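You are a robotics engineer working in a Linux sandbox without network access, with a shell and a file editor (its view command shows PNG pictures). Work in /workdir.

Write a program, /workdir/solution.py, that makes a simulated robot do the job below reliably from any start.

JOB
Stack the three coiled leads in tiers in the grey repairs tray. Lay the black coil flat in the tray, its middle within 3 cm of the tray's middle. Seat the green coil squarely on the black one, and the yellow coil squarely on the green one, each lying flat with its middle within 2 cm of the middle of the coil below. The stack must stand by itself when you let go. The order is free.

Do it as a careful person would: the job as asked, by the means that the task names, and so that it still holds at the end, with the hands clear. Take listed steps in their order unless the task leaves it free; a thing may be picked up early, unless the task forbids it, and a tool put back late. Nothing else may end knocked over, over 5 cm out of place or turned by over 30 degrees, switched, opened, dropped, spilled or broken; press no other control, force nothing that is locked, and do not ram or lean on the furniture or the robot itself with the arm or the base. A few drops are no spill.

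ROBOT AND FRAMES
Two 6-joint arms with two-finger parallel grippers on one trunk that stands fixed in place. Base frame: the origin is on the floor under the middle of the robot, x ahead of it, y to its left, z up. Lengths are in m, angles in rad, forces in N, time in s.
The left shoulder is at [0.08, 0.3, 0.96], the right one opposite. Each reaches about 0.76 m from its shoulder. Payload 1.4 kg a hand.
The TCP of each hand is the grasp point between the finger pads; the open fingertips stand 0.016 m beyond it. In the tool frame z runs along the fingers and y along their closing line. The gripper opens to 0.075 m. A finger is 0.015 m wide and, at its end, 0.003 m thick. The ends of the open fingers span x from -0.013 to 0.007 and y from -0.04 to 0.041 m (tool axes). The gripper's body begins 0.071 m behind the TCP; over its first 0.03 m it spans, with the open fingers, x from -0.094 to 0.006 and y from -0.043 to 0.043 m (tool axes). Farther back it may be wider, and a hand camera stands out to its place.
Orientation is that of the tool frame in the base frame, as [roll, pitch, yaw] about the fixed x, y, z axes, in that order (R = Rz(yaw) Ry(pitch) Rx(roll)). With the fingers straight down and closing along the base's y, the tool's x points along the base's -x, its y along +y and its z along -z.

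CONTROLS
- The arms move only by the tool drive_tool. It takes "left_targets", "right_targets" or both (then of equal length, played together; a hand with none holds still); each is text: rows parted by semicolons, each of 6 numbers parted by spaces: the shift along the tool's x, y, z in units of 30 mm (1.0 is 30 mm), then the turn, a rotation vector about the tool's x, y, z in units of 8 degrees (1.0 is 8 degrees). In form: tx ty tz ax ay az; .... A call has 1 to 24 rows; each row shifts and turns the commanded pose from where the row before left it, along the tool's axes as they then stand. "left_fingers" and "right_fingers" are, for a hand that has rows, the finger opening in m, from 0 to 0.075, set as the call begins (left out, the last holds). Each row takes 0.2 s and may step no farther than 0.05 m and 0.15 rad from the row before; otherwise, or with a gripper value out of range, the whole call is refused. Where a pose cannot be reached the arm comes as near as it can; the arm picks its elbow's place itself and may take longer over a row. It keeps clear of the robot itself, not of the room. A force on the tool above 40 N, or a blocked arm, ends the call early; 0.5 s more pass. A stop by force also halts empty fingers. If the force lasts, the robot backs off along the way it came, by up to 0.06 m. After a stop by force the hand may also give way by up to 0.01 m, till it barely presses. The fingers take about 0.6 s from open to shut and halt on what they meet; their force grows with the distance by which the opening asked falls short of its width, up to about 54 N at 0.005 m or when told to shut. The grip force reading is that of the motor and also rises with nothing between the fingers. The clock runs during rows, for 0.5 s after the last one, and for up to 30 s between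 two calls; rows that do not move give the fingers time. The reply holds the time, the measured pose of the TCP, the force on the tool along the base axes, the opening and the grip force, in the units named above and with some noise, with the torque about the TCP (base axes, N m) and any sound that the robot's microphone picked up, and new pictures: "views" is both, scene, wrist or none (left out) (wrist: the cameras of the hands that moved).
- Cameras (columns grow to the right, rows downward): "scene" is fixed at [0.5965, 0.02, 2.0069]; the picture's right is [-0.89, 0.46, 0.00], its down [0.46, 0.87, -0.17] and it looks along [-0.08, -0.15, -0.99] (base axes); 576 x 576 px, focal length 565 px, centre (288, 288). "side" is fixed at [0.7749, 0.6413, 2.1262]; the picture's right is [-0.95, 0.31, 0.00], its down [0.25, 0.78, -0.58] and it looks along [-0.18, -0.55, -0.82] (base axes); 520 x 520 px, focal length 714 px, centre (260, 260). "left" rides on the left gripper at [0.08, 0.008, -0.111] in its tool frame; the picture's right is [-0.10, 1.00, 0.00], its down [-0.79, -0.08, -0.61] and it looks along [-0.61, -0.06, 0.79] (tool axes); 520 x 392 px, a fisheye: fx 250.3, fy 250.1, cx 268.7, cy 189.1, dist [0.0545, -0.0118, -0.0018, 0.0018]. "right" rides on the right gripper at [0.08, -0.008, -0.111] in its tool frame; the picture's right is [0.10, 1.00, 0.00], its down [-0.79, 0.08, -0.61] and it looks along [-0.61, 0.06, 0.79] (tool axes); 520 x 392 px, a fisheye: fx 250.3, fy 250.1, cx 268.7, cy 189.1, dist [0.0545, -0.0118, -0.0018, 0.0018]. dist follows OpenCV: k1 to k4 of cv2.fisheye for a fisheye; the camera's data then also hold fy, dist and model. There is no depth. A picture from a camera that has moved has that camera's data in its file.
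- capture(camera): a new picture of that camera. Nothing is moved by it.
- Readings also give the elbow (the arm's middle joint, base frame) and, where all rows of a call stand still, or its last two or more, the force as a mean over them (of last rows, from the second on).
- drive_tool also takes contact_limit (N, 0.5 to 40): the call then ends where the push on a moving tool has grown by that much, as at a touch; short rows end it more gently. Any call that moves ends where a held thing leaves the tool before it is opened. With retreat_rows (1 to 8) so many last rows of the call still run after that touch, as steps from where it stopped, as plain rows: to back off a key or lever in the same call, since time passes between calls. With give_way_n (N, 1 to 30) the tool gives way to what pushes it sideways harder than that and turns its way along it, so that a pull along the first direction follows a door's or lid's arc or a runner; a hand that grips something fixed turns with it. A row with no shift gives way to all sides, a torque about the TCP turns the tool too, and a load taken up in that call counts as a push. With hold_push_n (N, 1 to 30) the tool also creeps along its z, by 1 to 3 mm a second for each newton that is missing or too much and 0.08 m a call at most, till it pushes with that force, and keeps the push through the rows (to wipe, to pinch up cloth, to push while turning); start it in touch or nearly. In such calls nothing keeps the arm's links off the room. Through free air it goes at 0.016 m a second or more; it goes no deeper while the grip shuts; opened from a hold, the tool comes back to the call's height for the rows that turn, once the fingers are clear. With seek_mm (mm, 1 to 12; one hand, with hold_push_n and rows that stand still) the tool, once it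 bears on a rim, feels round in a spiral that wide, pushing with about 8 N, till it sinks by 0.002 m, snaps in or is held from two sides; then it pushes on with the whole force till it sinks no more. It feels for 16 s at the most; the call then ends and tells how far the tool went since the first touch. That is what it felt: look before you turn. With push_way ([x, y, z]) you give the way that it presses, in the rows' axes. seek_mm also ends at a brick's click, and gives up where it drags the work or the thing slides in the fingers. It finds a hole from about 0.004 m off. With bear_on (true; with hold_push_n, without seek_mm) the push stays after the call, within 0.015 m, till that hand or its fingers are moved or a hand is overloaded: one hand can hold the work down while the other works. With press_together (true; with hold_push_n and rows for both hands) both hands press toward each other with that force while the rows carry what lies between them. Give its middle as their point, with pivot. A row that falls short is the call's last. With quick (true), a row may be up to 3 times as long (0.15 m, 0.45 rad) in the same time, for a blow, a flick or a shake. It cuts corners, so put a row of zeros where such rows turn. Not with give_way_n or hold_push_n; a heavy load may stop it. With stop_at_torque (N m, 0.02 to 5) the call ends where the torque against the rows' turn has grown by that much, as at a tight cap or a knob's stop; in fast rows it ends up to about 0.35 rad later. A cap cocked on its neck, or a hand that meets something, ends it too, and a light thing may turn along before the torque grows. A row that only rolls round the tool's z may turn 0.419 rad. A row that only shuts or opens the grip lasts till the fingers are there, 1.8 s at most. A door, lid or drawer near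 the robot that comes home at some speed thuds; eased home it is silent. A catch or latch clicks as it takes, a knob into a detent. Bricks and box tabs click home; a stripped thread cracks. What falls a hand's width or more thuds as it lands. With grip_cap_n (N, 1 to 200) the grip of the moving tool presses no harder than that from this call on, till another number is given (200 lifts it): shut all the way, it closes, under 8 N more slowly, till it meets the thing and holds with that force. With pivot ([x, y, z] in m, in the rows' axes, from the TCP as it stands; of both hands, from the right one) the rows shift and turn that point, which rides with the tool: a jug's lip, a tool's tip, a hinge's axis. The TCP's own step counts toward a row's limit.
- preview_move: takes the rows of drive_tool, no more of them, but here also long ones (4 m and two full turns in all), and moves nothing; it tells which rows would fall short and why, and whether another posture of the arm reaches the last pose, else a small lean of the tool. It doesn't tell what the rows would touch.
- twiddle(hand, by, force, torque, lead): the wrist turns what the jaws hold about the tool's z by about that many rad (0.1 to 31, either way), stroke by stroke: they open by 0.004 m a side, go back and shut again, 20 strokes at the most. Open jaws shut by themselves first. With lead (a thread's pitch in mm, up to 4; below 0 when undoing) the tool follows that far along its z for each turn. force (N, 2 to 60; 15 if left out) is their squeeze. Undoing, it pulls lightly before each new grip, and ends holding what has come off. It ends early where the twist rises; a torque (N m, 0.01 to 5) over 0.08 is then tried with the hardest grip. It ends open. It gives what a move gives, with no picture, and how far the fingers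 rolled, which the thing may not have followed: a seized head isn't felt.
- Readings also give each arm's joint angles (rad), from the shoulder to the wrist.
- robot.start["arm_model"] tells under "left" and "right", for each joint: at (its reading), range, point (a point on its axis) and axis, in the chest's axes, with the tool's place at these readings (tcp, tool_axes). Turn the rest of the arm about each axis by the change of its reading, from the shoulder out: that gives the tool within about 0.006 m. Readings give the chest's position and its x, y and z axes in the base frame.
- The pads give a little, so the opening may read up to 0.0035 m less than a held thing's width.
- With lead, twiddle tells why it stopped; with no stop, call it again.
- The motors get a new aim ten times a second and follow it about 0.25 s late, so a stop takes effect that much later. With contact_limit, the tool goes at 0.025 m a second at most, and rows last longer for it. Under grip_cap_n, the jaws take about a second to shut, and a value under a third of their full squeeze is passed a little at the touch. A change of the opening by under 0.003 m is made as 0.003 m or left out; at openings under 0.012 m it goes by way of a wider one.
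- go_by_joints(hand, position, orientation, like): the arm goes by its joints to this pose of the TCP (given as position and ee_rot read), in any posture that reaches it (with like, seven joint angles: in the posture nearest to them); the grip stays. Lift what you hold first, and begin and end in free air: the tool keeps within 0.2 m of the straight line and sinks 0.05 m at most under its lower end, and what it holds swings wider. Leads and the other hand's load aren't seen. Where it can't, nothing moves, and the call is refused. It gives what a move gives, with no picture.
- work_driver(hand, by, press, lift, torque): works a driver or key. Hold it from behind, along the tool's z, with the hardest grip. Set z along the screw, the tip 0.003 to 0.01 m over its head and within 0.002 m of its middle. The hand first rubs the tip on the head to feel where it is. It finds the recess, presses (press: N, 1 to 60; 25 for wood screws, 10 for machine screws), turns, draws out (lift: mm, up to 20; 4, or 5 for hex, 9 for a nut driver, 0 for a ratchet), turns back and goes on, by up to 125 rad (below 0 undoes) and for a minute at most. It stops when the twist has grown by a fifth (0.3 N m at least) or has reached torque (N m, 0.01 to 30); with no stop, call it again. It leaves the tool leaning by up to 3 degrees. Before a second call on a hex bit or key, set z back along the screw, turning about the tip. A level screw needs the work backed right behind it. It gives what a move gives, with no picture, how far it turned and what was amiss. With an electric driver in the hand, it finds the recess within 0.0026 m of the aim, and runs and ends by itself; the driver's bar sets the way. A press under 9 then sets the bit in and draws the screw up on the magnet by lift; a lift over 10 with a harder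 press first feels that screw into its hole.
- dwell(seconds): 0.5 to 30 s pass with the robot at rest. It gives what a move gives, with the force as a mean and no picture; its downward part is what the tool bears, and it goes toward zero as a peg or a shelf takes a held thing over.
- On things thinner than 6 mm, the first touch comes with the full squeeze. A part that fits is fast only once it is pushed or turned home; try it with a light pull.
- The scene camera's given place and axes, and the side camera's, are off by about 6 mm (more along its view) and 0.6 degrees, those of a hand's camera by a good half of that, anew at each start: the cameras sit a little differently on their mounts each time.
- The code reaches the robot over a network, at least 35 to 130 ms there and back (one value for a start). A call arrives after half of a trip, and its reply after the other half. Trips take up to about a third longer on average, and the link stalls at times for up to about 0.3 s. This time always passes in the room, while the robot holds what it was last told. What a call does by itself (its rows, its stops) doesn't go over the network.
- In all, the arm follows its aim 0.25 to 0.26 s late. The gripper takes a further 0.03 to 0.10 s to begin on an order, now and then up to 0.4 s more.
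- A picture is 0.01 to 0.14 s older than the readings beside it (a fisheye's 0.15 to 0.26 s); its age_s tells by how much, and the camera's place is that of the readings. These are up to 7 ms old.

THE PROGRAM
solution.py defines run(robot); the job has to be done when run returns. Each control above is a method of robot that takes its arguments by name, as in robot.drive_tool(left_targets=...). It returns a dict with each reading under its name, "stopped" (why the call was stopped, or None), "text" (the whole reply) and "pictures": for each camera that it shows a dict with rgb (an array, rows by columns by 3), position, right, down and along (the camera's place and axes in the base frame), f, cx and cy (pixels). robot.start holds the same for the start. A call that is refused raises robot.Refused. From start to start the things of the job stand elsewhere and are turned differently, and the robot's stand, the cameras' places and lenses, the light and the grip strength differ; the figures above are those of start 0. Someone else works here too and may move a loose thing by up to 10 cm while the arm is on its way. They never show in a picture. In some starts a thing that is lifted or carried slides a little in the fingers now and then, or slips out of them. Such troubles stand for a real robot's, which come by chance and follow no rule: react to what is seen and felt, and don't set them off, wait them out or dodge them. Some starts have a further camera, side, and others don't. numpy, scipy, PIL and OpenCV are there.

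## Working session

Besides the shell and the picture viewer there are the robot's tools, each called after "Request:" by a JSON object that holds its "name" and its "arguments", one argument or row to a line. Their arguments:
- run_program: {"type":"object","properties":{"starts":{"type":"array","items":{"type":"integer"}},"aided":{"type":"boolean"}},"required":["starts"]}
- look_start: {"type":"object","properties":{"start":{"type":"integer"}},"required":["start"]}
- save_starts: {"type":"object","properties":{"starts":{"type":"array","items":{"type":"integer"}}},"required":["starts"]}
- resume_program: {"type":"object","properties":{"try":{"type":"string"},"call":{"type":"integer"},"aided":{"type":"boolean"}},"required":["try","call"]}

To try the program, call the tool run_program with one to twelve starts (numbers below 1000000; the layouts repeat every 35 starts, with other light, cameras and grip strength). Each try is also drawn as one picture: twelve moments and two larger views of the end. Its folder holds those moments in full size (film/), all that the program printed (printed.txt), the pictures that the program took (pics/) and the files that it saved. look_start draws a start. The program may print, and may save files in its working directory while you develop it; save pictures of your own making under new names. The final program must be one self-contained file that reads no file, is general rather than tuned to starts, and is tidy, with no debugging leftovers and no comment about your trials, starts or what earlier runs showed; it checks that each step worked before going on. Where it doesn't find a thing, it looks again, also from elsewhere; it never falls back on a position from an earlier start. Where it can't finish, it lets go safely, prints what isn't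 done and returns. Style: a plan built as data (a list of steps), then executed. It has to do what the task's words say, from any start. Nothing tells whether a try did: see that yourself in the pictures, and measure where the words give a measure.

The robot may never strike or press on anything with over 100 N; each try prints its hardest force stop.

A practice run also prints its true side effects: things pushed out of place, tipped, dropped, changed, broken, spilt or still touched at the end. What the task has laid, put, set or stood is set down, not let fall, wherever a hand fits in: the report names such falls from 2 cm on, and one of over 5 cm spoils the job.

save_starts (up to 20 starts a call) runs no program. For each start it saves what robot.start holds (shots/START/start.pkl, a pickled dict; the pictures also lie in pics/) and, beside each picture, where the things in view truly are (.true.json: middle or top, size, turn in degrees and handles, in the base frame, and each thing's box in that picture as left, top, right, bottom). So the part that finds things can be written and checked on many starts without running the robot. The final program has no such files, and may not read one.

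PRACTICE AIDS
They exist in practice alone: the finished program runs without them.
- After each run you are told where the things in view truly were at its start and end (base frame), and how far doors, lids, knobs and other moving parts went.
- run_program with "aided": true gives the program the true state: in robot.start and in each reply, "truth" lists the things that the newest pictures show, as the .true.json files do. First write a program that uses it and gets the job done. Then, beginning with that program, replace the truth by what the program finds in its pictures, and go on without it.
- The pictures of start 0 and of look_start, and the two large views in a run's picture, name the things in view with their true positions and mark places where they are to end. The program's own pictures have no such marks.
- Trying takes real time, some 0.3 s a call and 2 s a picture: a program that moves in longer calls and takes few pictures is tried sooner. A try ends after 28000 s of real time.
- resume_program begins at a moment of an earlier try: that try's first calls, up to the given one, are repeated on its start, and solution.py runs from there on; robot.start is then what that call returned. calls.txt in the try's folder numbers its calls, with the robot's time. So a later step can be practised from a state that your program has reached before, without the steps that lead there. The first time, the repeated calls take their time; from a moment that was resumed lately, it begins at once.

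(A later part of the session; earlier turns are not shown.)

```bash
cd /workdir; cat src/c_see.py
```

```text
# ---------------------------------------------------------------- seeing

WOOD = np.array([170.0, 150.0, 122.0])
CELL, EDGE_NOISE = 0.0025, 0.002
GRID = np.stack(np.meshgrid(np.arange(0.15, 1.1, CELL), np.arange(-0.75, 0.75, CELL), indexing="ij"), -1)

Sighting = namedtuple("Sighting", "pose quality shown")


def oval(half_axes, angles, z=0.0):
    return np.stack([half_axes[0] * np.cos(angles), half_axes[1] * np.sin(angles), 0 * angles + z], -1)


def coil_outline():
    """Points on the outer face of a coil."""
    angles = np.linspace(0, 2 * np.pi, 60, endpoint=False)
    section = ((-0.003, -0.014), (0.0, -0.010), (0.0, 0.010), (-0.003, 0.014))
    return np.vstack([oval(np.array([0.0585, 0.0665]) + out, angles, z) for out, z in section])


def tray_outline():
    """The rounded corners of the tray."""
    levels = (-TRAY_HEIGHT / 2, TRAY_HEIGHT / 2)
    return np.vstack([block((-x, x), (-y, y), levels) for x, y in TRAY_HALF - 0.008 * np.eye(2)])


def balanced(weights):
    return (weights - weights.mean()) / np.abs(weights - weights.mean()).sum()


def plug_marks():
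    """Points inside a coil, weighted for two dark plugs with bright tips."""
    x, y = np.mgrid[-17:18, -17:18].reshape(2, -1) * 0.002
    x, y = x[np.hypot(x, y) < 0.0345], y[np.hypot(x, y) < 0.0345]
    off = np.abs(np.abs(x) - 0.012)
    tips, bodies = (off < 0.006) & (y > 0.011) & (y < 0.026), (off < 0.008) & (y > -0.024) & (y < 0.01)
    return np.c_[x, y, 0 * x], balanced(1.0 * tips - bodies)


def strap_marks():
    """Points on a coil's top, weighted for a gap in its colour at either strap."""
    angles = rad(np.arange(-24.0, 25, 3))
    arcs = [oval((r, r + 0.008), angles + side, 0.012) for side in (0, np.pi) for r in (0.050, 0.053)]
    return np.vstack(arcs), balanced(np.tile(-1.0 * (np.abs(angles) < rad(7)), 4))


COIL_OUTLINE, TRAY_OUTLINE, PLUG_MARKS, STRAP_MARKS = coil_outline(), tray_outline(), plug_marks(), strap_marks()


class View:
    """One picture, balanced on the wood of the bench, with a map of likeness for each kind of thing."""

    def __init__(self, picture, offset=0.0):
        self.picture = picture
        self.origin = np.array(picture["position"], float) + offset
        self.axes = np.array([picture[k] for k in ("right", "down", "along")], float)
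        rgb = cv2.GaussianBlur(np.asarray(picture["rgb"], np.float32), (0, 0), 0.6)
        r, g, b = rgb.transpose(2, 0, 1)
        warm = (r > 1.1 * b) & (r > 0.97 * g) & (b > 0.5 * r) & (r > 0.5 * np.percentile(r, 90))
        r, g, b = (rgb * (WOOD / np.median(rgb[warm], axis=0) if warm.sum() > 500 else 1.0)).transpose(2, 0, 1)
        total, top = r + g + b + 20, np.maximum(np.maximum(r, g), b)
        yellow = ramp((np.minimum(r, g) - b) / total, 0.15, 0.27)
        green = ramp((g - np.maximum(r, b)) / total, 0.025, 0.11)
        plain = 1 - np.maximum(yellow, green)
        cool = ramp((b - r) / total, -0.045, 0.0)
        self.maps = {"yellow": yellow, "green": green,
                     "black": plain * ramp(np.log(top + 1), np.log(75), np.log(24)),
                     "tray": plain * np.maximum(cool * ramp(top, 185, 115), ramp(top, 85, 50)),
                     "wood": plain * np.maximum((1 - cool) * ramp(top, 45, 70), ramp(top, 195, 215)),
                     "light": np.log(total)}
        self.open = np.ones(top.shape, np.float32)
        if picture.get("model") == "fisheye":
            rows, columns = np.indices(top.shape)
            self.open[np.hypot(rows - top.shape[0] / 2, columns - top.shape[1] / 2) > 0.53 * top.shape[1]] = 0

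    def solid(self, kind, scale):
        """A thing's map with the narrow gaps between the strands of a coil filled."""
        size = 2 * int(0.004 * scale) + 1
        return cv2.morphologyEx(self.maps[kind], cv2.MORPH_CLOSE, cv2.getStructuringElement(cv2.MORPH_ELLIPSE, (size, size)))

    def project(self, points):
        picture = self.picture
        x, y, z = np.moveaxis((points - self.origin) @ self.axes.T, -1, 0)
        if picture.get("model") == "fisheye":
            off = np.maximum(np.hypot(x, y), 1e-9)
            angle = np.minimum(np.arctan2(off, z), 1.6)
            scale = angle * (1 + sum(k * angle ** (2 * i + 2) for i, k in enumerate(picture["dist"]))) / off
        else:
            scale = 1 / np.maximum(z, 1e-3)
        return np.stack([picture["cx"] + picture["f"] * x * scale,
                         picture["cy"] + picture.get("fy", picture["f"]) * y * scale], -1) - 0.5

    def read(self, image, pixels):
        flat = np.clip(pixels, -99, 9999).astype(np.float32).reshape(len(pixels), -1, 2)
        return cv2.remap(image.astype(np.float32), flat, None, cv2.INTER_LINEAR).reshape(pixels.shape[:-1])

    def hide(self, bodies, margin=0):
        """Rule out what lies behind these convex clouds of points, with a margin in pixels."""
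        for body in bodies:
            hull = cv2.convexHull(np.clip(self.project(body), -4000, 4000).astype(np.int32))
            cv2.fillConvexPoly(self.open, hull, 0.0)
            cv2.polylines(self.open, [hull], True, 0.0, 2 * margin + 1)

    def share_hidden(self, bodies, coil):
        """How much of a coil's rim these convex clouds would hide."""
        hulls = [cv2.convexHull(self.project(body).astype(np.float32)) for body in bodies]
        rim = self.project(carry(coil, oval(COIL_MIDLINE + 0.006, rad(np.arange(0.0, 360, 20)))))
        return np.mean([any(cv2.pointPolygonTest(hull, (x, y), True) > -4 for hull in hulls) for x, y in rim])

    def from_above(self, kind, z):
        """A map laid on the level z, and where on it the camera sees."""
        pixels = self.project(np.dstack([GRID, np.full(GRID.shape[:2], z)]))
        seen = self.read(self.open, pixels)
        return self.read(self.maps[kind], pixels) * seen, seen

    def silhouette(self, outline, pose, count=60):
        """Points evenly spread along a thing's edge in the picture, their pixels and the way outward."""
        pixels = self.project(carry(pose, outline))
        hull = cv2.convexHull(pixels.astype(np.float32), returnPoints=False).ravel()
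        hull = np.r_[hull, hull[0]]
        run = np.r_[0, np.cumsum(np.linalg.norm(np.diff(pixels[hull], axis=0), axis=1))]
        spread = np.linspace(0, run[-1], count, endpoint=False)
        points = np.stack([np.interp(spread, run, column) for column in outline[hull].T], 1)
        pixels = self.project(carry(pose, points))
        along = np.roll(pixels, -1, 0) - np.roll(pixels, 1, 0)
        out = along[:, ::-1] * [1, -1] / np.maximum(np.linalg.norm(along, axis=1, keepdims=True), 1e-6)
        return points, pixels, out * np.sign(np.sum(out * (pixels - pixels.mean(0))))

    def edges(self, image, pixels, out, scale, reach):
        """Along each outward line, where the thing's colour ends, how sharply, and whether that is in sight."""
        band = max(2, int(round(0.003 * scale)))
        span = max(2, int(round(reach * scale)))
        steps = np.arange(-span - band, span + band + 1)
        line = pixels[:, None] + out[:, None] * steps[:, None]
        sums = np.cumsum(self.read(image, line), 1)
        shown = np.cumsum(self.read(self.open, line), 1)
        sight = shown[:, 2 * band:] - shown[:, :-2 * band] > 2 * band - 0.5
        drop = sight * (2 * sums[:, band:-band] - sums[:, :-2 * band] - sums[:, 2 * band:]) / band
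        where = steps[band:-band] + 0.5
        best = (drop * (1 - 0.4 * (where / (span + 1)) ** 2)).argmax(1)
        near = np.maximum(drop, 0) ** 2 * (np.abs(where - where[best][:, None]) <= 1.5)
        return near @ where / (near.sum(1) + 1e-9), drop[np.arange(len(best)), best], sight[:, span]

    def fit(self, kind, guess, free, reaches=(0.012, 0.007, 0.004, 0.004)):
        """Fit a thing's outline to the picture. free: how far it may be off the guess, in place and turn."""
        outline = TRAY_OUTLINE if kind == "tray" else COIL_OUTLINE
        scale = self.picture["f"] / length(guess.p - self.origin)
        image, free, change = self.solid(kind, scale), np.array(free), np.zeros(6)

        def posed(c):
            return Pose(guess.p + c[:3] * free[:3], rotation(c[3:] * free[3:]) @ guess.R)

        for reach in reaches:
            points, pixels, out = self.silhouette(outline, posed(change))
            offset, sharp, _ = self.edges(image, pixels, out, scale, reach)
            slopes = np.stack([np.sum((self.project(carry(posed(change + nudge), points)) - pixels) * out, 1)
                               for nudge in 0.01 * np.eye(6)], 1) / 0.01 / scale
            wanted = offset / scale + slopes @ change
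            for spread in np.geomspace(reach, max(EDGE_NOISE, reach / 4), 6):
                weight = ramp(sharp, 0.08, 0.45) / (1 + ((wanted - slopes @ change) / spread) ** 2) / EDGE_NOISE ** 2
                change = np.linalg.solve(slopes.T * weight @ slopes + np.eye(6), slopes.T * weight @ wanted)
        _, pixels, out = self.silhouette(outline, posed(change))
        offset, sharp, sight = self.edges(image, pixels, out, scale, 0.006)
        agree = ramp(sharp, 0.08, 0.3) * ramp(np.abs(offset) / scale, 0.005, 0.003)
        return Sighting(posed(change), agree.sum() / max(sight.sum(), 0.35 * len(sight)), sight.mean())

    def search(self, colour, guess, span, free):
        """Try a coil's outline at all shifts within the span, and fit it from the best one."""
        points, _, out = self.silhouette(COIL_OUTLINE, guess)
        shifts = block(*(0.005 * np.arange(-n, n + 1) for n in np.round(np.array(span) / 0.005)))[:, None]
        pixels = self.project(carry(guess, points) + shifts)
        scale = self.picture["f"] / length(guess.p - self.origin)
        image, score = self.solid(colour, scale), 0
        for step in (0.0025, 0.006):
            inside, outside = pixels - step * scale * out, pixels + step * scale * out
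            sight = self.read(self.open, inside) * self.read(self.open, outside)
            score += (sight * (self.read(image, inside) - self.read(image, outside))).sum(1)
        return self.fit(colour, shifted(guess, shifts[score.argmax(), 0]), free)

    def coil_yaw(self, colour, centre):
        """The turn of a level coil, told by its two plugs and by the straps that break its colour."""
        yaws = rad(np.arange(0, 360, 3))
        score = 0
        for kind, (points, weights) in (("light", PLUG_MARKS), (colour, STRAP_MARKS)):
            pixels = self.project(np.array([carry(Pose(centre, turn(2, yaw)), points) for yaw in yaws]))
            score += self.read(self.maps[kind], pixels) @ weights
        return yaws[score.argmax()]

    def ring_spots(self, colour, z, count=3):
        """The likeliest middles of a coil of this colour on the level z."""
        image, _ = self.from_above(colour, z)
        x, y = np.mgrid[-34:35, -34:35] * CELL
        radius, sector = np.hypot(x, y), np.floor(np.arctan2(y, x) / rad(30)) % 12
        scores = []
        for k in range(12):
            wall, inside, outside = (
                cv2.filter2D(image, -1, np.float32(band / band.sum()))
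                for band in ((sector == k) & (radius > a) & (radius < b)
                             for a, b in ((0.048, 0.065), (0.029, 0.039), (0.074, 0.084))))
            scores.append(np.clip(wall - np.maximum(0.7 * inside, outside), 0, 0.5))
        return [np.r_[spot, z] for spot in peaks(np.mean(scores, 0), count, 0.06)]

    def find_coil(self, colour, z):
        """The best sighting of a level coil with its middle on the level z, or None."""
        found = []
        for spot in self.ring_spots(colour, z):
            rough = self.fit(colour, Pose(spot, turn(2, self.coil_yaw(colour, spot))), (0.01, 0.01, 0.002, 0.01, 0.01, 1.0))
            guess = Pose(rough.pose.p, turn(2, self.coil_yaw(colour, rough.pose.p)))
            found.append(self.fit(colour, guess, (0.01, 0.01, 1e-4, 1e-3, 1e-3, 0.01), (0.005, 0.004)))
        return max(found, key=lambda s: s.quality * s.shown, default=None)

    def find_tray(self):
        """The best sighting of the tray: a grey rectangle of its size with wood round it."""
        z = BENCH + TRAY_HEIGHT / 2
        grey, black, wood = (self.from_above(kind, z)[0][::2, ::2] for kind in ("tray", "black", "wood"))
        grey = grey * (1 - 0.5 * black)
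        offsets = np.stack(np.mgrid[-42:43, -42:43], -1) * 2 * CELL
        tries = []
        for yaw in rad(np.arange(-90, 90, 10)):
            beyond = (np.abs(offsets @ turn(2, yaw)[:2, :2]) - TRAY_HALF).max(-1)
            inside, border = beyond < 0, (beyond > 0.012) & (beyond < 0.035)
            score = (cv2.filter2D(grey, -1, np.float32(inside / inside.sum())) ** 2
                     * cv2.filter2D(wood, -1, np.float32(border / border.sum())))
            at = np.unravel_index(score.argmax(), score.shape)
            tries.append((score.max(), Pose(np.r_[GRID[::2, ::2][at], z], turn(2, yaw))))
        found = [(score, self.fit("tray", guess, (0.02, 0.02, 1e-4, 1e-3, 1e-3, 0.2), (0.025, 0.012, 0.006, 0.004)))
                 for score, guess in sorted(tries, key=lambda t: -t[0])[:3]]
        score, best = max(found, key=lambda f: f[0] * f[1].quality)
        return best if score > 0.2 else None


def peaks(score, count, least):
    """Places of the highest peaks of a map over the grid."""
    score, spots = score.copy(), []
    while len(spots) < count and score.max() > max(least, 0.0):
        spot = GRID[np.unravel_index(score.argmax(), score.shape)]
        spots.append(spot)
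        least = max(least, 0.5 * score.max())
        score[np.linalg.norm(GRID - spot, axis=-1) < 0.04] = 0
    return spots
```

```bash
cd /workdir; cat src/d_plan.py
```

```text
# ---------------------------------------------------------------- what is known of the bench

SURE = 0.55
COIL_UNDERSIDE = oval(COIL_MIDLINE + COIL_WALL / 2, rad(np.arange(0.0, 360, 10)), -COIL_HEIGHT / 2)


class Bench:
    """The tray, the coils (upper ones last) and the bare wood round them, as last seen."""

    def __init__(self):
        self.tray, self.coils, self.view = None, {}, None
        self.to_bare_edge = self.to_clutter = None
        self.failed = []

    def missing(self):
        return [colour for colour in COLOURS if colour not in self.coils] + ["tray"] * (self.tray is None)

    def lay(self, colour, pose):
        self.coils.pop(colour, None)
        self.coils[colour] = pose

    def cover(self, colour):
        """The coils that lie on this one."""
        order = list(self.coils)
        return [other for other in order[order.index(colour) + 1:]
                if apart(self.coils[other].p, self.coils[colour].p) < 2 * COIL_MIDLINE.min()]

    def beyond_tray(self, points):
        return (np.abs((points - self.tray.p) @ self.tray.R)[..., :2] - TRAY_HALF).max(-1)

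    def resting(self, pose, lower):
        """How a coil comes to lie at this place: on the lowest plane that clears all that is under its wall."""
        ring = oval(COIL_MIDLINE, rad(np.arange(0.0, 360, 4))) @ pose.R.T * FLAT
        beyond = self.beyond_tray(pose.p + ring)
        level = BENCH + np.select([beyond < -TRAY_WALL, beyond < 0], [TRAY_FLOOR, TRAY_HEIGHT], 0.0)
        for other in lower:
            offsets = (pose.p + ring - other.p) * FLAT
            top = other.p[2] + (COIL_HEIGHT / 2 - offsets @ other.R[:, 2]) / other.R[2, 2]
            level = np.where(np.linalg.norm(offsets, axis=1) < COIL_REACH - 0.002, np.maximum(level, top), level)
        dx, dy, z = linprog(UP, A_ub=-(ring + UP), b_ub=-level, bounds=[(-1, 1), (-1, 1), (0, 2)]).x
        normal = unit(np.array([-dx, -dy, 1.0]))
        tip = rotation(unit(np.cross(UP, normal)) * np.arccos(normal[2]))
        return Pose(np.r_[pose.p[:2], z + COIL_HEIGHT / 2 / normal[2]], tip @ turn(2, bearing(pose.R[:, 0])))

    def survey(self, view, wanted):
        """Find the wanted things in a picture. A coil that lies hidden under another is taken to be there still."""
        if "tray" in wanted:
            tray, before = view.find_tray(), self.tray
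            self.tray = tray.pose if tray and tray.quality > SURE and tray.shown > 0.5 else None
            if before and self.tray and apart(before.p, self.tray.p) > 0.008:
                for colour, coil in self.coils.items():
                    if apart(coil.p, before.p) < 0.06:
                        self.coils[colour] = shifted(coil, self.tray.p - before.p)
        for colour in [c for c in [*reversed(self.coils), *self.missing()] if c in wanted and c != "tray"]:
            known = self.coils.get(colour)
            found = view.find_coil(colour, known.p[2] if known else BENCH + COIL_HEIGHT / 2)
            covered = known and self.cover(colour)
            if found and found.quality > (0.75 if covered else SURE):
                moved = apart(found.pose.p, known.p) if known else np.inf
                if moved > 0.04 and not covered:
                    self.lay(colour, found.pose)
                elif moved > 0.012 or not covered:
                    self.coils[colour] = found.pose
            elif not covered:
                self.coils.pop(colour, None)
                continue
            view.hide([carry(self.coils[colour], COIL_OUTLINE)])
        if self.tray:
            lower = []
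            for colour, coil in self.coils.items():
                for _ in range(3):
                    ray, rest = coil.p - view.origin, self.resting(coil, lower)
                    coil = Pose(view.origin + ray * (rest.p[2] - view.origin[2]) / ray[2], rest.R)
                self.coils[colour] = coil
                lower.append(coil)

    def chart(self, view):
        """Map the bare wood, and the clutter: whatever is bulky and neither wood, tray nor coil."""
        self.view = view
        ground = np.dstack([GRID, np.full(GRID.shape[:2], BENCH)])
        pixels = view.project(ground)
        other = (view.read(view.maps["wood"], pixels) < 0.5).astype(np.uint8)
        for outline, pose in [(TRAY_OUTLINE, self.tray)] + [(COIL_OUTLINE, coil) for coil in self.coils.values()]:
            shade = np.zeros(view.open.shape, np.uint8)
            cv2.fillConvexPoly(shade, cv2.convexHull(view.project(carry(pose, outline)).astype(np.int32)), 1)
            other[view.read(cv2.dilate(shade, np.ones((7, 7))), pixels) > 0] = 0
        self.to_bare_edge, self.to_clutter = (
            CELL * cv2.distanceTransform(1 - cv2.morphologyEx(mask, cv2.MORPH_OPEN, np.ones((size, size))),
                                         cv2.DIST_L2, 5)
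            for mask, size in ((other, 2), (other * (view.read(view.open, pixels) > 0.5).astype(np.uint8), 9)))

    def room(self, points, but=None):
        """The least gap between these points and the tray's wall or any coil but the one named."""
        wall = np.abs(self.beyond_tray(points) + TRAY_WALL / 2) - TRAY_WALL / 2
        gaps = [np.maximum(wall, points[..., 2] - BENCH - TRAY_HEIGHT).min()]
        for colour, coil in self.coils.items():
            if colour != but:
                x, y, z = np.moveaxis((points - coil.p) @ coil.R, -1, 0)
                gaps.append(np.maximum(np.hypot(x, y) - COIL_REACH, z - COIL_HEIGHT / 2).min())
        return min(gaps)

    def clutter_room(self, points):
        """The same for the clutter, taken to be a little higher than the tray."""
        cells = np.clip(((points[..., :2] - GRID[0, 0]) / CELL).astype(int), 0, np.array(GRID.shape[:2]) - 1)
        return np.maximum(self.to_clutter[cells[..., 0], cells[..., 1]], points[..., 2] - BENCH - 0.06).min()

    def bare_spots(self, colour):
        """Places on the bench where this coil could be laid down clear of everything."""
        spots = np.c_[GRID[::8, ::8].reshape(-1, 2), self.to_bare_edge[::8, ::8].ravel()]
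        spots = spots[spots[:, 2] > COIL_REACH + 0.012] * FLAT + (BENCH + COIL_HEIGHT / 2) * UP
        return [spot for spot in spots if self.room(spot - COIL_HEIGHT * UP, colour) > COIL_REACH + 0.025]


# ---------------------------------------------------------------- choosing a move

OPEN_TO_TAKE, OPEN_TO_LEAVE = 0.042, 0.035
GRIP_HEIGHT, HOVER = 0.008, 0.045
PITCHES = rad((15, 26, 35, 42, 47))
HAND_TO_TAKE, HAND_TO_LEAVE, HAND_SHUT = (np.vstack(hand_parts(w)) for w in (OPEN_TO_TAKE, OPEN_TO_LEAVE, 0.0))

Landing = namedtuple("Landing", "cost above down")
Move = namedtuple("Move", "cost steps")
NO_LANDING, NO_MOVE = Landing(np.inf, None, None), Move(np.inf, [])


def cheapest(options, default):
    return min(options, key=lambda option: option[0], default=default)


def crowding(bench, points, but=None):
    """A cost for coming near the bench top, the tray, a coil or the clutter."""
    gap = bench.room(points, but)
    return (np.inf if gap < -0.002 else 3 * ramp(gap, 0.02, 0.0) ** 2) + 3 * ramp(bench.clutter_room(points), 0.02, 0.0)


def tried_before(bench, tool):
    """A cost for a pose like one that has already failed."""
    return 2.0 * sum(length(tool.p - old.p) < 0.025 and length(rotvec(tool.R.T @ old.R)) < 0.35 for old in bench.failed)


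def wall_grasp(angle, side, pitch):
    """The tool's pose, in a coil's axes, with one finger on either side of its wall."""
    point = oval(COIL_MIDLINE, angle, GRIP_HEIGHT)
    heading = bearing(point[:2] / COIL_MIDLINE ** 2) + side * np.pi / 2
    return Pose(point, turn(2, heading) @ turn(1, -pitch) @ FINGERS_DOWN)


def grasps(bench, arm, colour, coil):
    """For each side and pitch of the hand, the best place on the wall: away from plugs, straps and leads."""
    for side in (-1, 1):
        for pitch in PITCHES:
            options = []
            for degrees in range(-128, 129, 8):
                grasp = wall_grasp(rad(90.0 + degrees), side, pitch)
                tool = compose(coil, grasp)
                ahead = unit(tool.R[:, 2] * FLAT) @ arm.outward(tool.p)[0]
                cost = arm.strain(tool, 0.006) + arm.strain(shifted(tool, HOVER * UP), 0.003) if ahead > -0.2 else np.inf
                if cost < np.inf and carry(tool, HAND_TO_TAKE)[:, 2].min() > BENCH:
                    cost += 1.5 * ramp(ahead, 0.6, -0.2) + tried_before(bench, tool)
                    cost += np.interp(abs(degrees), (16, 40, 50, 64, 72, 90, 108, 116, 128),
                                      (0.0, 1.3, 0.9, 0.1, 0.2, 1.0, 0.2, 0.3, 1.5))
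                    cost += crowding(bench, carry(tool, HAND_TO_TAKE), colour) + ((pitch - rad(32)) / rad(22)) ** 2
                    options.append((cost, grasp))
            cost, grasp = cheapest(options, (np.inf, None))
            if cost < np.inf:
                yield cost, grasp


def landing(bench, arm, colour, grasp, seat, spare, yaws=None):
    """The best way to lay a held coil on a seat. Where the arm is too short, the coil comes in with its far side up."""
    out, _ = arm.outward(seat)
    heel = seat - COIL_MIDLINE.mean() * out - COIL_HEIGHT / 2 * UP
    rim = BENCH + TRAY_HEIGHT + COIL_HEIGHT / 2 - seat[2] if bench.beyond_tray(seat) < 0 else 0.0
    rise = (max(rim, 0.0) + 0.025) * UP
    tips = [rotation(np.cross(out, UP) * rad(tilt)) for tilt in range(0, 29, 2)]

    def flattest(yaw, lift):
        for tip in tips:
            coil = Pose(heel + tip @ (seat - heel) + lift, tip @ turn(2, yaw))
            strain = arm.strain(compose(coil, grasp), spare)
            if strain < np.inf:
                return coil, strain
        return None, np.inf

    options = []
    for yaw in yaws or bearing(out) + rad(np.arange(-80, 81, 10)) - bearing(grasp.R[:, 2] - grasp.R[:, 0]):
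        down, strain = flattest(yaw, 0 * UP)
        above, strain_above = flattest(yaw, rise) if down else (None, np.inf)
        if above:
            cost = (strain + strain_above) / 2 + tilt_of(down) / rad(3) + tilt_of(above) / rad(12)
            cost += crowding(bench, carry(compose(down, grasp), HAND_TO_LEAVE), colour)
            options.append(Landing(cost, above, down))
    return cheapest([option._replace(cost=option.cost + 3 * ramp(
        bench.view.share_hidden(arm.bodies(compose(option.above, grasp)), option.above), 0.35, 0.8))
        for option in sorted(options, key=lambda option: option.cost)[:6]], NO_LANDING)


def transfer(bench, arm, colour, coil, seat):
    """The best way for one hand to take a coil and lay it on a seat: cost, grasp and landing."""
    best = np.inf, None, NO_LANDING
    if arm.outward(coil.p)[1] < 0.66 and arm.outward(seat)[1] < 0.72:
        for cost, grasp in sorted(grasps(bench, arm, colour, coil), key=lambda option: option[0]):
            if cost < best[0]:
                way = landing(bench, arm, colour, grasp, seat, 0.008)
                best = cheapest([best, (cost + way.cost, grasp, way)], None)
    return best


def carry_steps(arm, colour, grasp, target):
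    return [("take", arm, colour, grasp), ("lay", arm, colour, target)]


def direct_move(bench, arms, colour, seat, target):
    options = [(*transfer(bench, arm, colour, bench.coils[colour], seat), arm) for arm in arms]
    cost, grasp, _, arm = cheapest(options, None)
    return Move(cost, carry_steps(arm, colour, grasp, target)) if cost < np.inf else NO_MOVE


def relay_move(bench, arms, colour, seat):
    """Lay the coil on bare wood, where the arm that is nearer to the seat can take it anew."""
    coil, moves = bench.coils[colour], []
    first, second = (min(arms, key=lambda arm: arm.outward(point)[1]) for point in (coil.p, seat))

    def awkward(spot):
        return (sum(max(arm.outward(spot)[1] - 0.5, 0.0) ** 2 * 100 for arm in (first, second)) + apart(spot, coil.p)
                + 0.7 * ramp(bench.room(spot - COIL_HEIGHT * UP, colour), 0.16, 0.09))

    spots = sorted((spot for spot in bench.bare_spots(colour) if apart(spot, coil.p) > 0.04), key=awkward)
    for _ in range(4):
        if spots:
            cost, grasp, way = transfer(bench, first, colour, coil, spots[0])
            if cost < np.inf:
                laid = Pose(spots[0], turn(2, bearing(way.down.R[:, 0])))
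                moves.append(Move(cost + transfer(bench, second, colour, laid, seat)[0] + 1.0,
                                  carry_steps(first, colour, grasp, spots[0])))
            spots = [spot for spot in spots if apart(spot, spots[0]) > 0.035]
    return cheapest(moves, NO_MOVE)


def hook_pose(way, heading, pitch, roll):
    """The tool's pose, from a coil's middle, with the shut fingertips just inside the wall on the side it is to go."""
    R = turn(2, heading) @ turn(1, -pitch) @ turn(2, roll) @ FINGERS_DOWN
    return Pose(0.040 * way + (COIL_HEIGHT / 2 - 0.005) * UP - FINGERTIP * R[:, 2], R)


def drawing_move(bench, arms, colour):
    """Hook a coil that lies too far for a grasp and draw it nearer."""
    coil, moves = bench.coils[colour], []
    arm = min(arms, key=lambda arm: arm.outward(coil.p)[1])
    out, distance = arm.outward(coil.p)
    for veer in rad((0, -15, 15, -30, 30, -45, 45)):
        way = -turn(2, veer) @ out
        for stroke in np.array([1.0, 0.6]) * np.clip((distance - 0.55) / np.cos(veer), 0.05, 0.12):
            trail = np.linspace(0, stroke, 5)[:, None, None] * way
            if bench.room(carry(coil, COIL_UNDERSIDE) + trail[1:], colour) < 0.004:
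                continue
            for heading in bearing(out) + rad((0, -15, 15)):
                for roll in rad((0, -30, 30, -55, 55, -75, 75, -95, 95)):
                    for pitch in rad(np.arange(40, 83, 3)):
                        hook = hook_pose(way, heading, pitch, roll)
                        tool = shifted(hook, coil.p)
                        if arm.strain(tool, 0.004) + arm.strain(shifted(tool, 0.03 * UP)) < np.inf:
                            points = carry(tool, HAND_SHUT)
                            cost = (pitch / rad(10) + abs(roll) / rad(60) + abs(veer) / rad(25) - 25 * stroke
                                    + tried_before(bench, tool)
                                    + 300 * max(BENCH + 0.012 - points[:, 2].min(), 0.0)
                                    + 300 * max(0.012 - bench.room(points + trail, colour), 0.0))
                            moves.append(Move(cost, [("draw", arm, colour, hook, stroke * way)]))
                            break
    return cheapest(moves, NO_MOVE)


def next_move(bench, arms, colour, seat, target):
    """The next move that brings a coil toward its seat."""
    move = direct_move(bench, arms, colour, seat, target)
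    if move.cost > 5:
        move = cheapest([move, relay_move(bench, arms, colour, seat)], None)
    return move if move.cost < np.inf else drawing_move(bench, arms, colour)


def seat_on(bench, arms, below):
    """Where a coil's middle is to go: on the middle of what is below, a little nearer if that is a long reach."""
    base = bench.tray if below == "tray" else bench.coils[below]
    out, distance = min((arm.outward(base.p) for arm in arms), key=lambda o: o[1])
    nearer = ramp(distance, 0.56, 0.60) * (0.015 if below == "tray" else 0.004)
    z = BENCH + TRAY_FLOOR + COIL_HEIGHT / 2 if below == "tray" else base.p[2] + COIL_HEIGHT
    return np.r_[(base.p - nearer * out)[:2], z]
```

```bash
cd /workdir; cat src/e_run.py dbg.py
```

```text
# ---------------------------------------------------------------- doing it

PARKED = {hand: Pose(np.array([0.21, base[1], 1.0]), FINGERS_DOWN) for hand, base in ARM_BASE.items()}
Load = namedtuple("Load", "colour grasp origin")


class Worker:
    """Carries out the steps. Each returns whether it worked."""

    def __init__(self, robot):
        self.robot, self.bench = robot, Bench()
        self.arms = [Arm(robot, hand) for hand in HANDS]
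        self.load = None

    def look(self, camera="scene"):
        picture = self.robot.capture(camera=camera)["pictures"][camera]
        riding = [arm for arm in self.arms if arm.hand == camera]
        view = View(picture, riding[0].offset if riding else 0.0)
        if riding:
            view.hide(riding[0].bodies()[:3], 5)
        else:
            view.hide([body for arm in self.arms for body in arm.bodies()], 4)
        return view

    def travel(self, arm, goal, fingers=None):
        """Up, across and down again, on the lowest way that is clear."""
        start, load, bench = arm.pose, self.load, self.bench
        cloud = np.vstack(hand_parts(arm.opening if fingers is None else fingers)
                          + ([carry(inverse(load.grasp), COIL_UNDERSIDE)] if load else []))
        ways = []
        for z in np.arange(min(start.p[2], goal.p[2]), 1.1, 0.01):
            ends = [shifted(pose, max(z - pose.p[2], 0.0) * UP) for pose in (start, goal)]
            points = np.array([carry(arm.nearest(pose), cloud) for pose in ends[:1] + between(*ends, 0.012)])
            gap = points[..., 2].min() - BENCH - TRAY_HEIGHT - COIL_HEIGHT
            if bench.tray and bench.view:
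                gap = min(bench.room(points, load and load.colour), bench.clutter_room(points),
                          points[..., 2].min() - BENCH)
            ways.append((-gap, ends))
            if gap > (0.028 if load else 0.018):
                break
        up, over = cheapest(ways, None)[1]
        for _ in range(3 if load else 0):
            if arm.pose.p[2] < arm.nearest(up).p[2] - 0.006 and not arm.go(up, step=0.02):
                return False
        return arm.go(up, over, goal, fingers=fingers)

    def park(self):
        for arm in self.arms:
            if length(arm.pose.p - PARKED[arm.hand].p) > 0.05:
                self.travel(arm, PARKED[arm.hand], OPEN_TO_LEAVE)

    def survey(self):
        """Look at the whole bench with the arms drawn back."""
        bench = self.bench
        self.park()
        view = self.look()
        bench.survey(view, ("tray",) + COLOURS)
        if not bench.missing():
            bench.chart(view)
        return not bench.missing()

    def unchanged(self, view, names):
        """Whether these things still lie where they did, as far as they can be seen."""
        for name in names:
            known = self.bench.tray if name == "tray" else self.bench.coils[name]
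            seen = view.fit(name, known, (0.01, 0.01, 1e-4, 1e-3, 1e-3, 0.02))
            if seen.shown > 0.3 and (seen.quality < 0.35 or apart(seen.pose.p, known.p) > 0.008):
                return False
        return True

    def approach(self, arm, colour, goal, rise, fingers):
        """Hover over the goal, and set the hand right by its own camera."""
        coil, hover = self.bench.coils[colour], shifted(goal, rise * UP)
        if not self.travel(arm, hover, fingers) or not self.unchanged(self.look(), ("tray", colour)):
            return False
        spot = compose(inverse(coil), goal).p
        for _ in range(3):
            seen = self.look(arm.hand).search(colour, coil, (0.03, 0.03, 0.01), (0.01, 0.01, 0.008, 0.06, 0.06, 0.03))
            if seen.quality < SURE or seen.shown < 0.35:
                return False
            arm.offset = (arm.offset + goal.p - carry(seen.pose, spot)) * [1.0, 1.0, 0.7]
            if apart(arm.pose.p, hover.p) < 0.006:
                break
            if not arm.go(hover, step=0.012):
                return False
        return arm.strain(goal) < np.inf

    def take(self, arm, colour, grasp):
        coil = self.bench.coils[colour]
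        goal = compose(coil, shifted(grasp, 0.002 * unit(grasp.p * FLAT)))
        if self.approach(arm, colour, goal, HOVER, OPEN_TO_TAKE):
            if arm.go(goal, step=0.012, free=False) and arm.pose.p[2] < goal.p[2] + 0.008:
                arm.grip(0.0, 4)
                if self.holding(arm):
                    self.load = Load(colour, shifted(grasp, (arm.pose.p[2] - goal.p[2]) * UP), coil)
                    arm.burden = inverse(grasp).p, -COIL_WEIGHT * UP
                    return True
                arm.grip(OPEN_TO_LEAVE)
            self.bench.failed.append(goal)
        return False

    def holding(self, arm):
        return 0.6 * COIL_WALL < arm.opening < 1.8 * COIL_WALL

    def lay(self, arm, colour, target):
        bench, grasp = self.bench, self.load.grasp
        seat = seat_on(bench, self.arms, target) if isinstance(target, str) else target
        way = landing(bench, arm, colour, grasp, seat, 0.004)
        if way.above and self.travel(arm, compose(way.above, grasp)) and self.holding(arm):
            for _ in range(3):
                expected = compose(arm.pose, inverse(grasp))
                seen = self.look().search(colour, expected, (0.025, 0.025, 0), (0.01, 0.01, 1e-3, 0.02, 0.02, 0.05))
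                if seen.quality > SURE and seen.shown > 0.25:
                    arm.offset = arm.offset + (seen.pose.p - expected.p) * FLAT
                yaws = [bearing(way.down.R[:, 0]) + rad(change) for change in (0, -8, 8)]
                way = landing(bench, arm, colour, grasp, seat, 0.002, yaws[:1])
                way = way if way.above else landing(bench, arm, colour, grasp, seat, 0.002, yaws)
                if not way.above or apart(arm.pose.p, compose(way.above, grasp).p) < 0.005:
                    break
                if not arm.go(compose(way.above, grasp), step=0.01):
                    break
            if way.above and self.holding(arm):
                return self.set_down(arm, way.down)
        self.put_back(arm)
        return False

    def set_down(self, arm, coil):
        """Lower the held coil until it bears, ease the grip so that it settles flat, open and rise."""
        load = self.load
        tool = compose(coil, load.grasp)
        arm.go(shifted(tool, 0.012 * UP), step=0.015, free=False)
        arm.burden = None
        arm.go(shifted(tool, -0.004 * UP), step=0.004, free=False)
        down = arm.pose.p[2] < tool.p[2] + 0.012
        width = arm.opening
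        for ease in np.arange(0.0035, 0.028 * tilt_of(coil) + 0.001, 0.0035):
            arm.grip(width + ease, 1)
        arm.grip(OPEN_TO_LEAVE)
        self.load = None
        self.bench.lay(load.colour, coil)
        arm.go(shifted(arm.pose, 0.04 * UP), step=0.015, free=False)
        return down

    def put_back(self, arm):
        load = self.load
        if self.holding(arm):
            self.travel(arm, shifted(compose(load.origin, load.grasp), 0.03 * UP))
        if self.holding(arm):
            self.set_down(arm, load.origin)
        else:
            self.load = arm.burden = None
            self.bench.coils.pop(load.colour)

    def draw(self, arm, colour, hook, stroke):
        goal = shifted(hook, self.bench.coils[colour].p)
        if not self.approach(arm, colour, goal, 0.03, 0.0):
            return False
        self.bench.failed.append(goal)
        drawn = arm.go(goal, step=0.01, free=False)
        arm.burden = FINGERTIP * UP, 4.0 * UP
        drawn = drawn and arm.follow([goal] * 4, free=False)
        arm.burden = FINGERTIP * UP, 4.0 * UP - 4.0 * unit(stroke)
        drawn = drawn and arm.go(shifted(goal, stroke), step=0.01, free=False)
        arm.burden = None
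        arm.go(shifted(arm.pose, 0.045 * UP - 0.05 * stroke), step=0.015, free=False)
        self.bench.coils[colour] = shifted(self.bench.coils[colour], stroke)
        return drawn

    def seated(self, colour, below):
        bench = self.bench
        coil, base = bench.coils[colour], bench.tray if below == "tray" else bench.coils[below]
        return (apart(coil.p, base.p) < (0.025 if below == "tray" else 0.014) and tilt_of(coil) < rad(4)
                and abs(coil.p[2] - seat_on(bench, self.arms, below)[2]) < 0.008)


PLAN = [("black", "tray"), ("green", "black"), ("yellow", "green")]
MOST_MOVES = 16


def run(robot):
    worker = Worker(robot)
    for _ in range(MOST_MOVES):
        if not worker.survey():
            print("Not found:", worker.bench.missing())
            return
        open_steps = [step for step in PLAN if not worker.seated(*step)]
        if not open_steps:
            print("Done.")
            return
        colour, below = open_steps[0]
        move = next_move(worker.bench, worker.arms, colour, seat_on(worker.bench, worker.arms, below), below)
        if not move.steps:
            print("No way to", colour)
            return
        all(getattr(worker, action)(*details) for action, *details in move.steps)
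    print("Not done")


import pickle,functools
np.set_printoptions(precision=3,suppress=True,linewidth=170)
LOG=[];S={'truth':None,'pic':0,'n':0,'clock':0}
def mm(v): return str(np.round(np.asarray(v)*1e3).astype(int).tolist()).replace(',','')
class Spy:
    def __init__(s,r): s.r=r;s.start=r.start;s.Refused=r.Refused;S['truth']=r.start.get('truth')
    def __getattr__(s,n):
        f=getattr(s.r,n)
        def g(**k):
            rep=f(**k);S['n']+=1;S['clock']=rep.get('clock',S['clock'])
            if n=='capture' and rep.get('truth') and k['camera']=='scene': S['truth']=rep['truth']
            if n!='capture': S['rep']=rep
            odd=[l[:200] for l in rep['text'].split('\n') if n!='capture' and l and not l.startswith(('left_','right_','chest','clock','left joints','right joints','truth','Picture','picture'))]
            if rep.get('stopped') or 'out of reach' in rep['text'] or any('thud' in l or 'sound' in l for l in odd): print('      !! call',S['n'],odd)
            return rep
        return g
def true_near(p,name='coiled lead'):
    ts=[t for t in S['truth'] or [] if t['name']==name and 'centre' in t]
    if not ts: return ''
    t=min(ts,key=lambda t:length(np.array(t['centre'])-p));return 'T%s tilt %s'%(mm(t['centre']),t.get('tilt'))
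def wrap(cls,name,before=None,after=None):
    f=getattr(cls,name)
    def g(self,*a,**k):
        if before: before(self,*a,**k)
        r=f(self,*a,**k)
        if after: after(self,r,*a,**k)
        return r
    setattr(cls,name,g)
def a_survey(w,r,*a):
    b=w.bench;print('SURVEY call',S['n'],'t%.0f'%S['clock'],'tray',b.tray and mm(b.tray.p[:2]),true_near(b.tray.p,'repairs tray') if b.tray else '',*['| %s %s t%.0f %s'%(c,mm(p.p),np.degrees(tilt_of(p)),true_near(p.p)) for c,p in b.coils.items()])
wrap(Worker,'survey',after=a_survey)
def b_take(w,arm,c,g): print(' TAKE',arm.hand,c,'angle %.0f pitch %.0f reach %.3f'%(np.degrees(bearing(g.p)),np.degrees(tilt_of(g)),arm.outward(w.bench.coils[c].p)[1]))
def a_take(w,r,arm,c,g): print('   take ->',r,'w',arm.opening,'err',mm(arm.pose.p-compose(w.bench.coils[c],g).p),'read z',mm(arm.reading.p[2]),'F',S['rep'][arm.hand+'_force'])
wrap(Worker,'take',b_take,a_take)
wrap(Worker,'lay',lambda w,arm,c,t:print(' LAY',arm.hand,c,t),lambda w,r,*a:print('   lay ->',r))
wrap(Worker,'set_down',lambda w,arm,c:print('   set_down',mm(c.p),'tilt %.0f'%np.degrees(tilt_of(c)),'reach %.3f'%arm.outward(c.p)[1],'offset',mm(arm.offset)))
wrap(Worker,'put_back',lambda w,arm:print('   PUT BACK w',arm.opening))
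wrap(Worker,'draw',lambda w,arm,c,h,s:print(' DRAW',arm.hand,c,'pitch %.0f roll %.0f'%(np.degrees(tilt_of(h)),np.degrees(np.arctan2(h.R[2,1],-h.R[2,0]))),mm(s),'reach %.3f'%arm.outward(w.bench.coils[c].p)[1]),lambda w,r,*a:print('   draw ->',r))
wrap(Worker,'unchanged',after=lambda w,r,*a:r or print('   CHANGED'))
def a_go(arm,r,*st,**k):
    if not k.get('free',True) or k.get('step',1)<.02 or length(arm.pose.p-st[-1].p)>.008: print('     go',mm(st[-1].p),'err',mm(arm.pose.p-st[-1].p),'F',S['rep'][arm.hand+'_force'],'w',arm.opening,'' if r else 'FALSE')
wrap(Arm,'go',after=a_go)
def a_search(v,r,c,g,*a):
    print('    see@%d'%S['n'],'wrist' if 'dist' in v.picture else 'scene',c,'d',mm(r.pose.p-g.p),np.degrees(rotvec(r.pose.R@g.R.T)).round(),'q%.2f s%.2f'%r[1:],'' if 'dist' in v.picture else mm(r.pose.p)+true_near(r.pose.p))
    m=v.open<.5
    LOG.append(('search',S['n'],dict({k:x for k,x in v.picture.items() if k!='rgb'},png=cv2.imencode('.png',np.ascontiguousarray(v.picture['rgb']))[1]),v.origin,np.packbits(m),c,tuple(g),a,tuple(r.pose),r[1:],S['truth']))
wrap(View,'search',after=a_search)
def b_follow(arm,poses,free=True,**k): S['pre']=(arm.trim.copy(),arm.joints(arm.pose))
def a_follow(arm,r,poses,free=True,**k):
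    q=np.clip(arm.joints(poses[-1]),JOINT_LOW,JOINT_HIGH)
    LOG.append(('follow',S['n'],arm.hand,free,r,q,joints_for(arm.hand,arm.aim),joints_for(arm.hand,arm.reading),S['pre'],arm.brace.copy(),arm.burden,np.array([arm.joints(p) for p in poses])))
    if arm.burden and arm.burden[1][2]>0: print('     press err',mm(arm.pose.p-poses[-1].p),np.degrees(rotvec(arm.pose.R@poses[-1].R.T)).round(),'aim',mm(arm.aim.p-arm.reading.p),'F',S['rep'][arm.hand+'_force'])
wrap(Arm,'follow',b_follow,a_follow)
real_run=run
def run(robot):
    try: real_run(Spy(robot))
    finally:
        pickle.dump(LOG,open('log.pkl','wb'));print('END calls',S['n'],'clock',S['clock']);print('\n'*3000)
```

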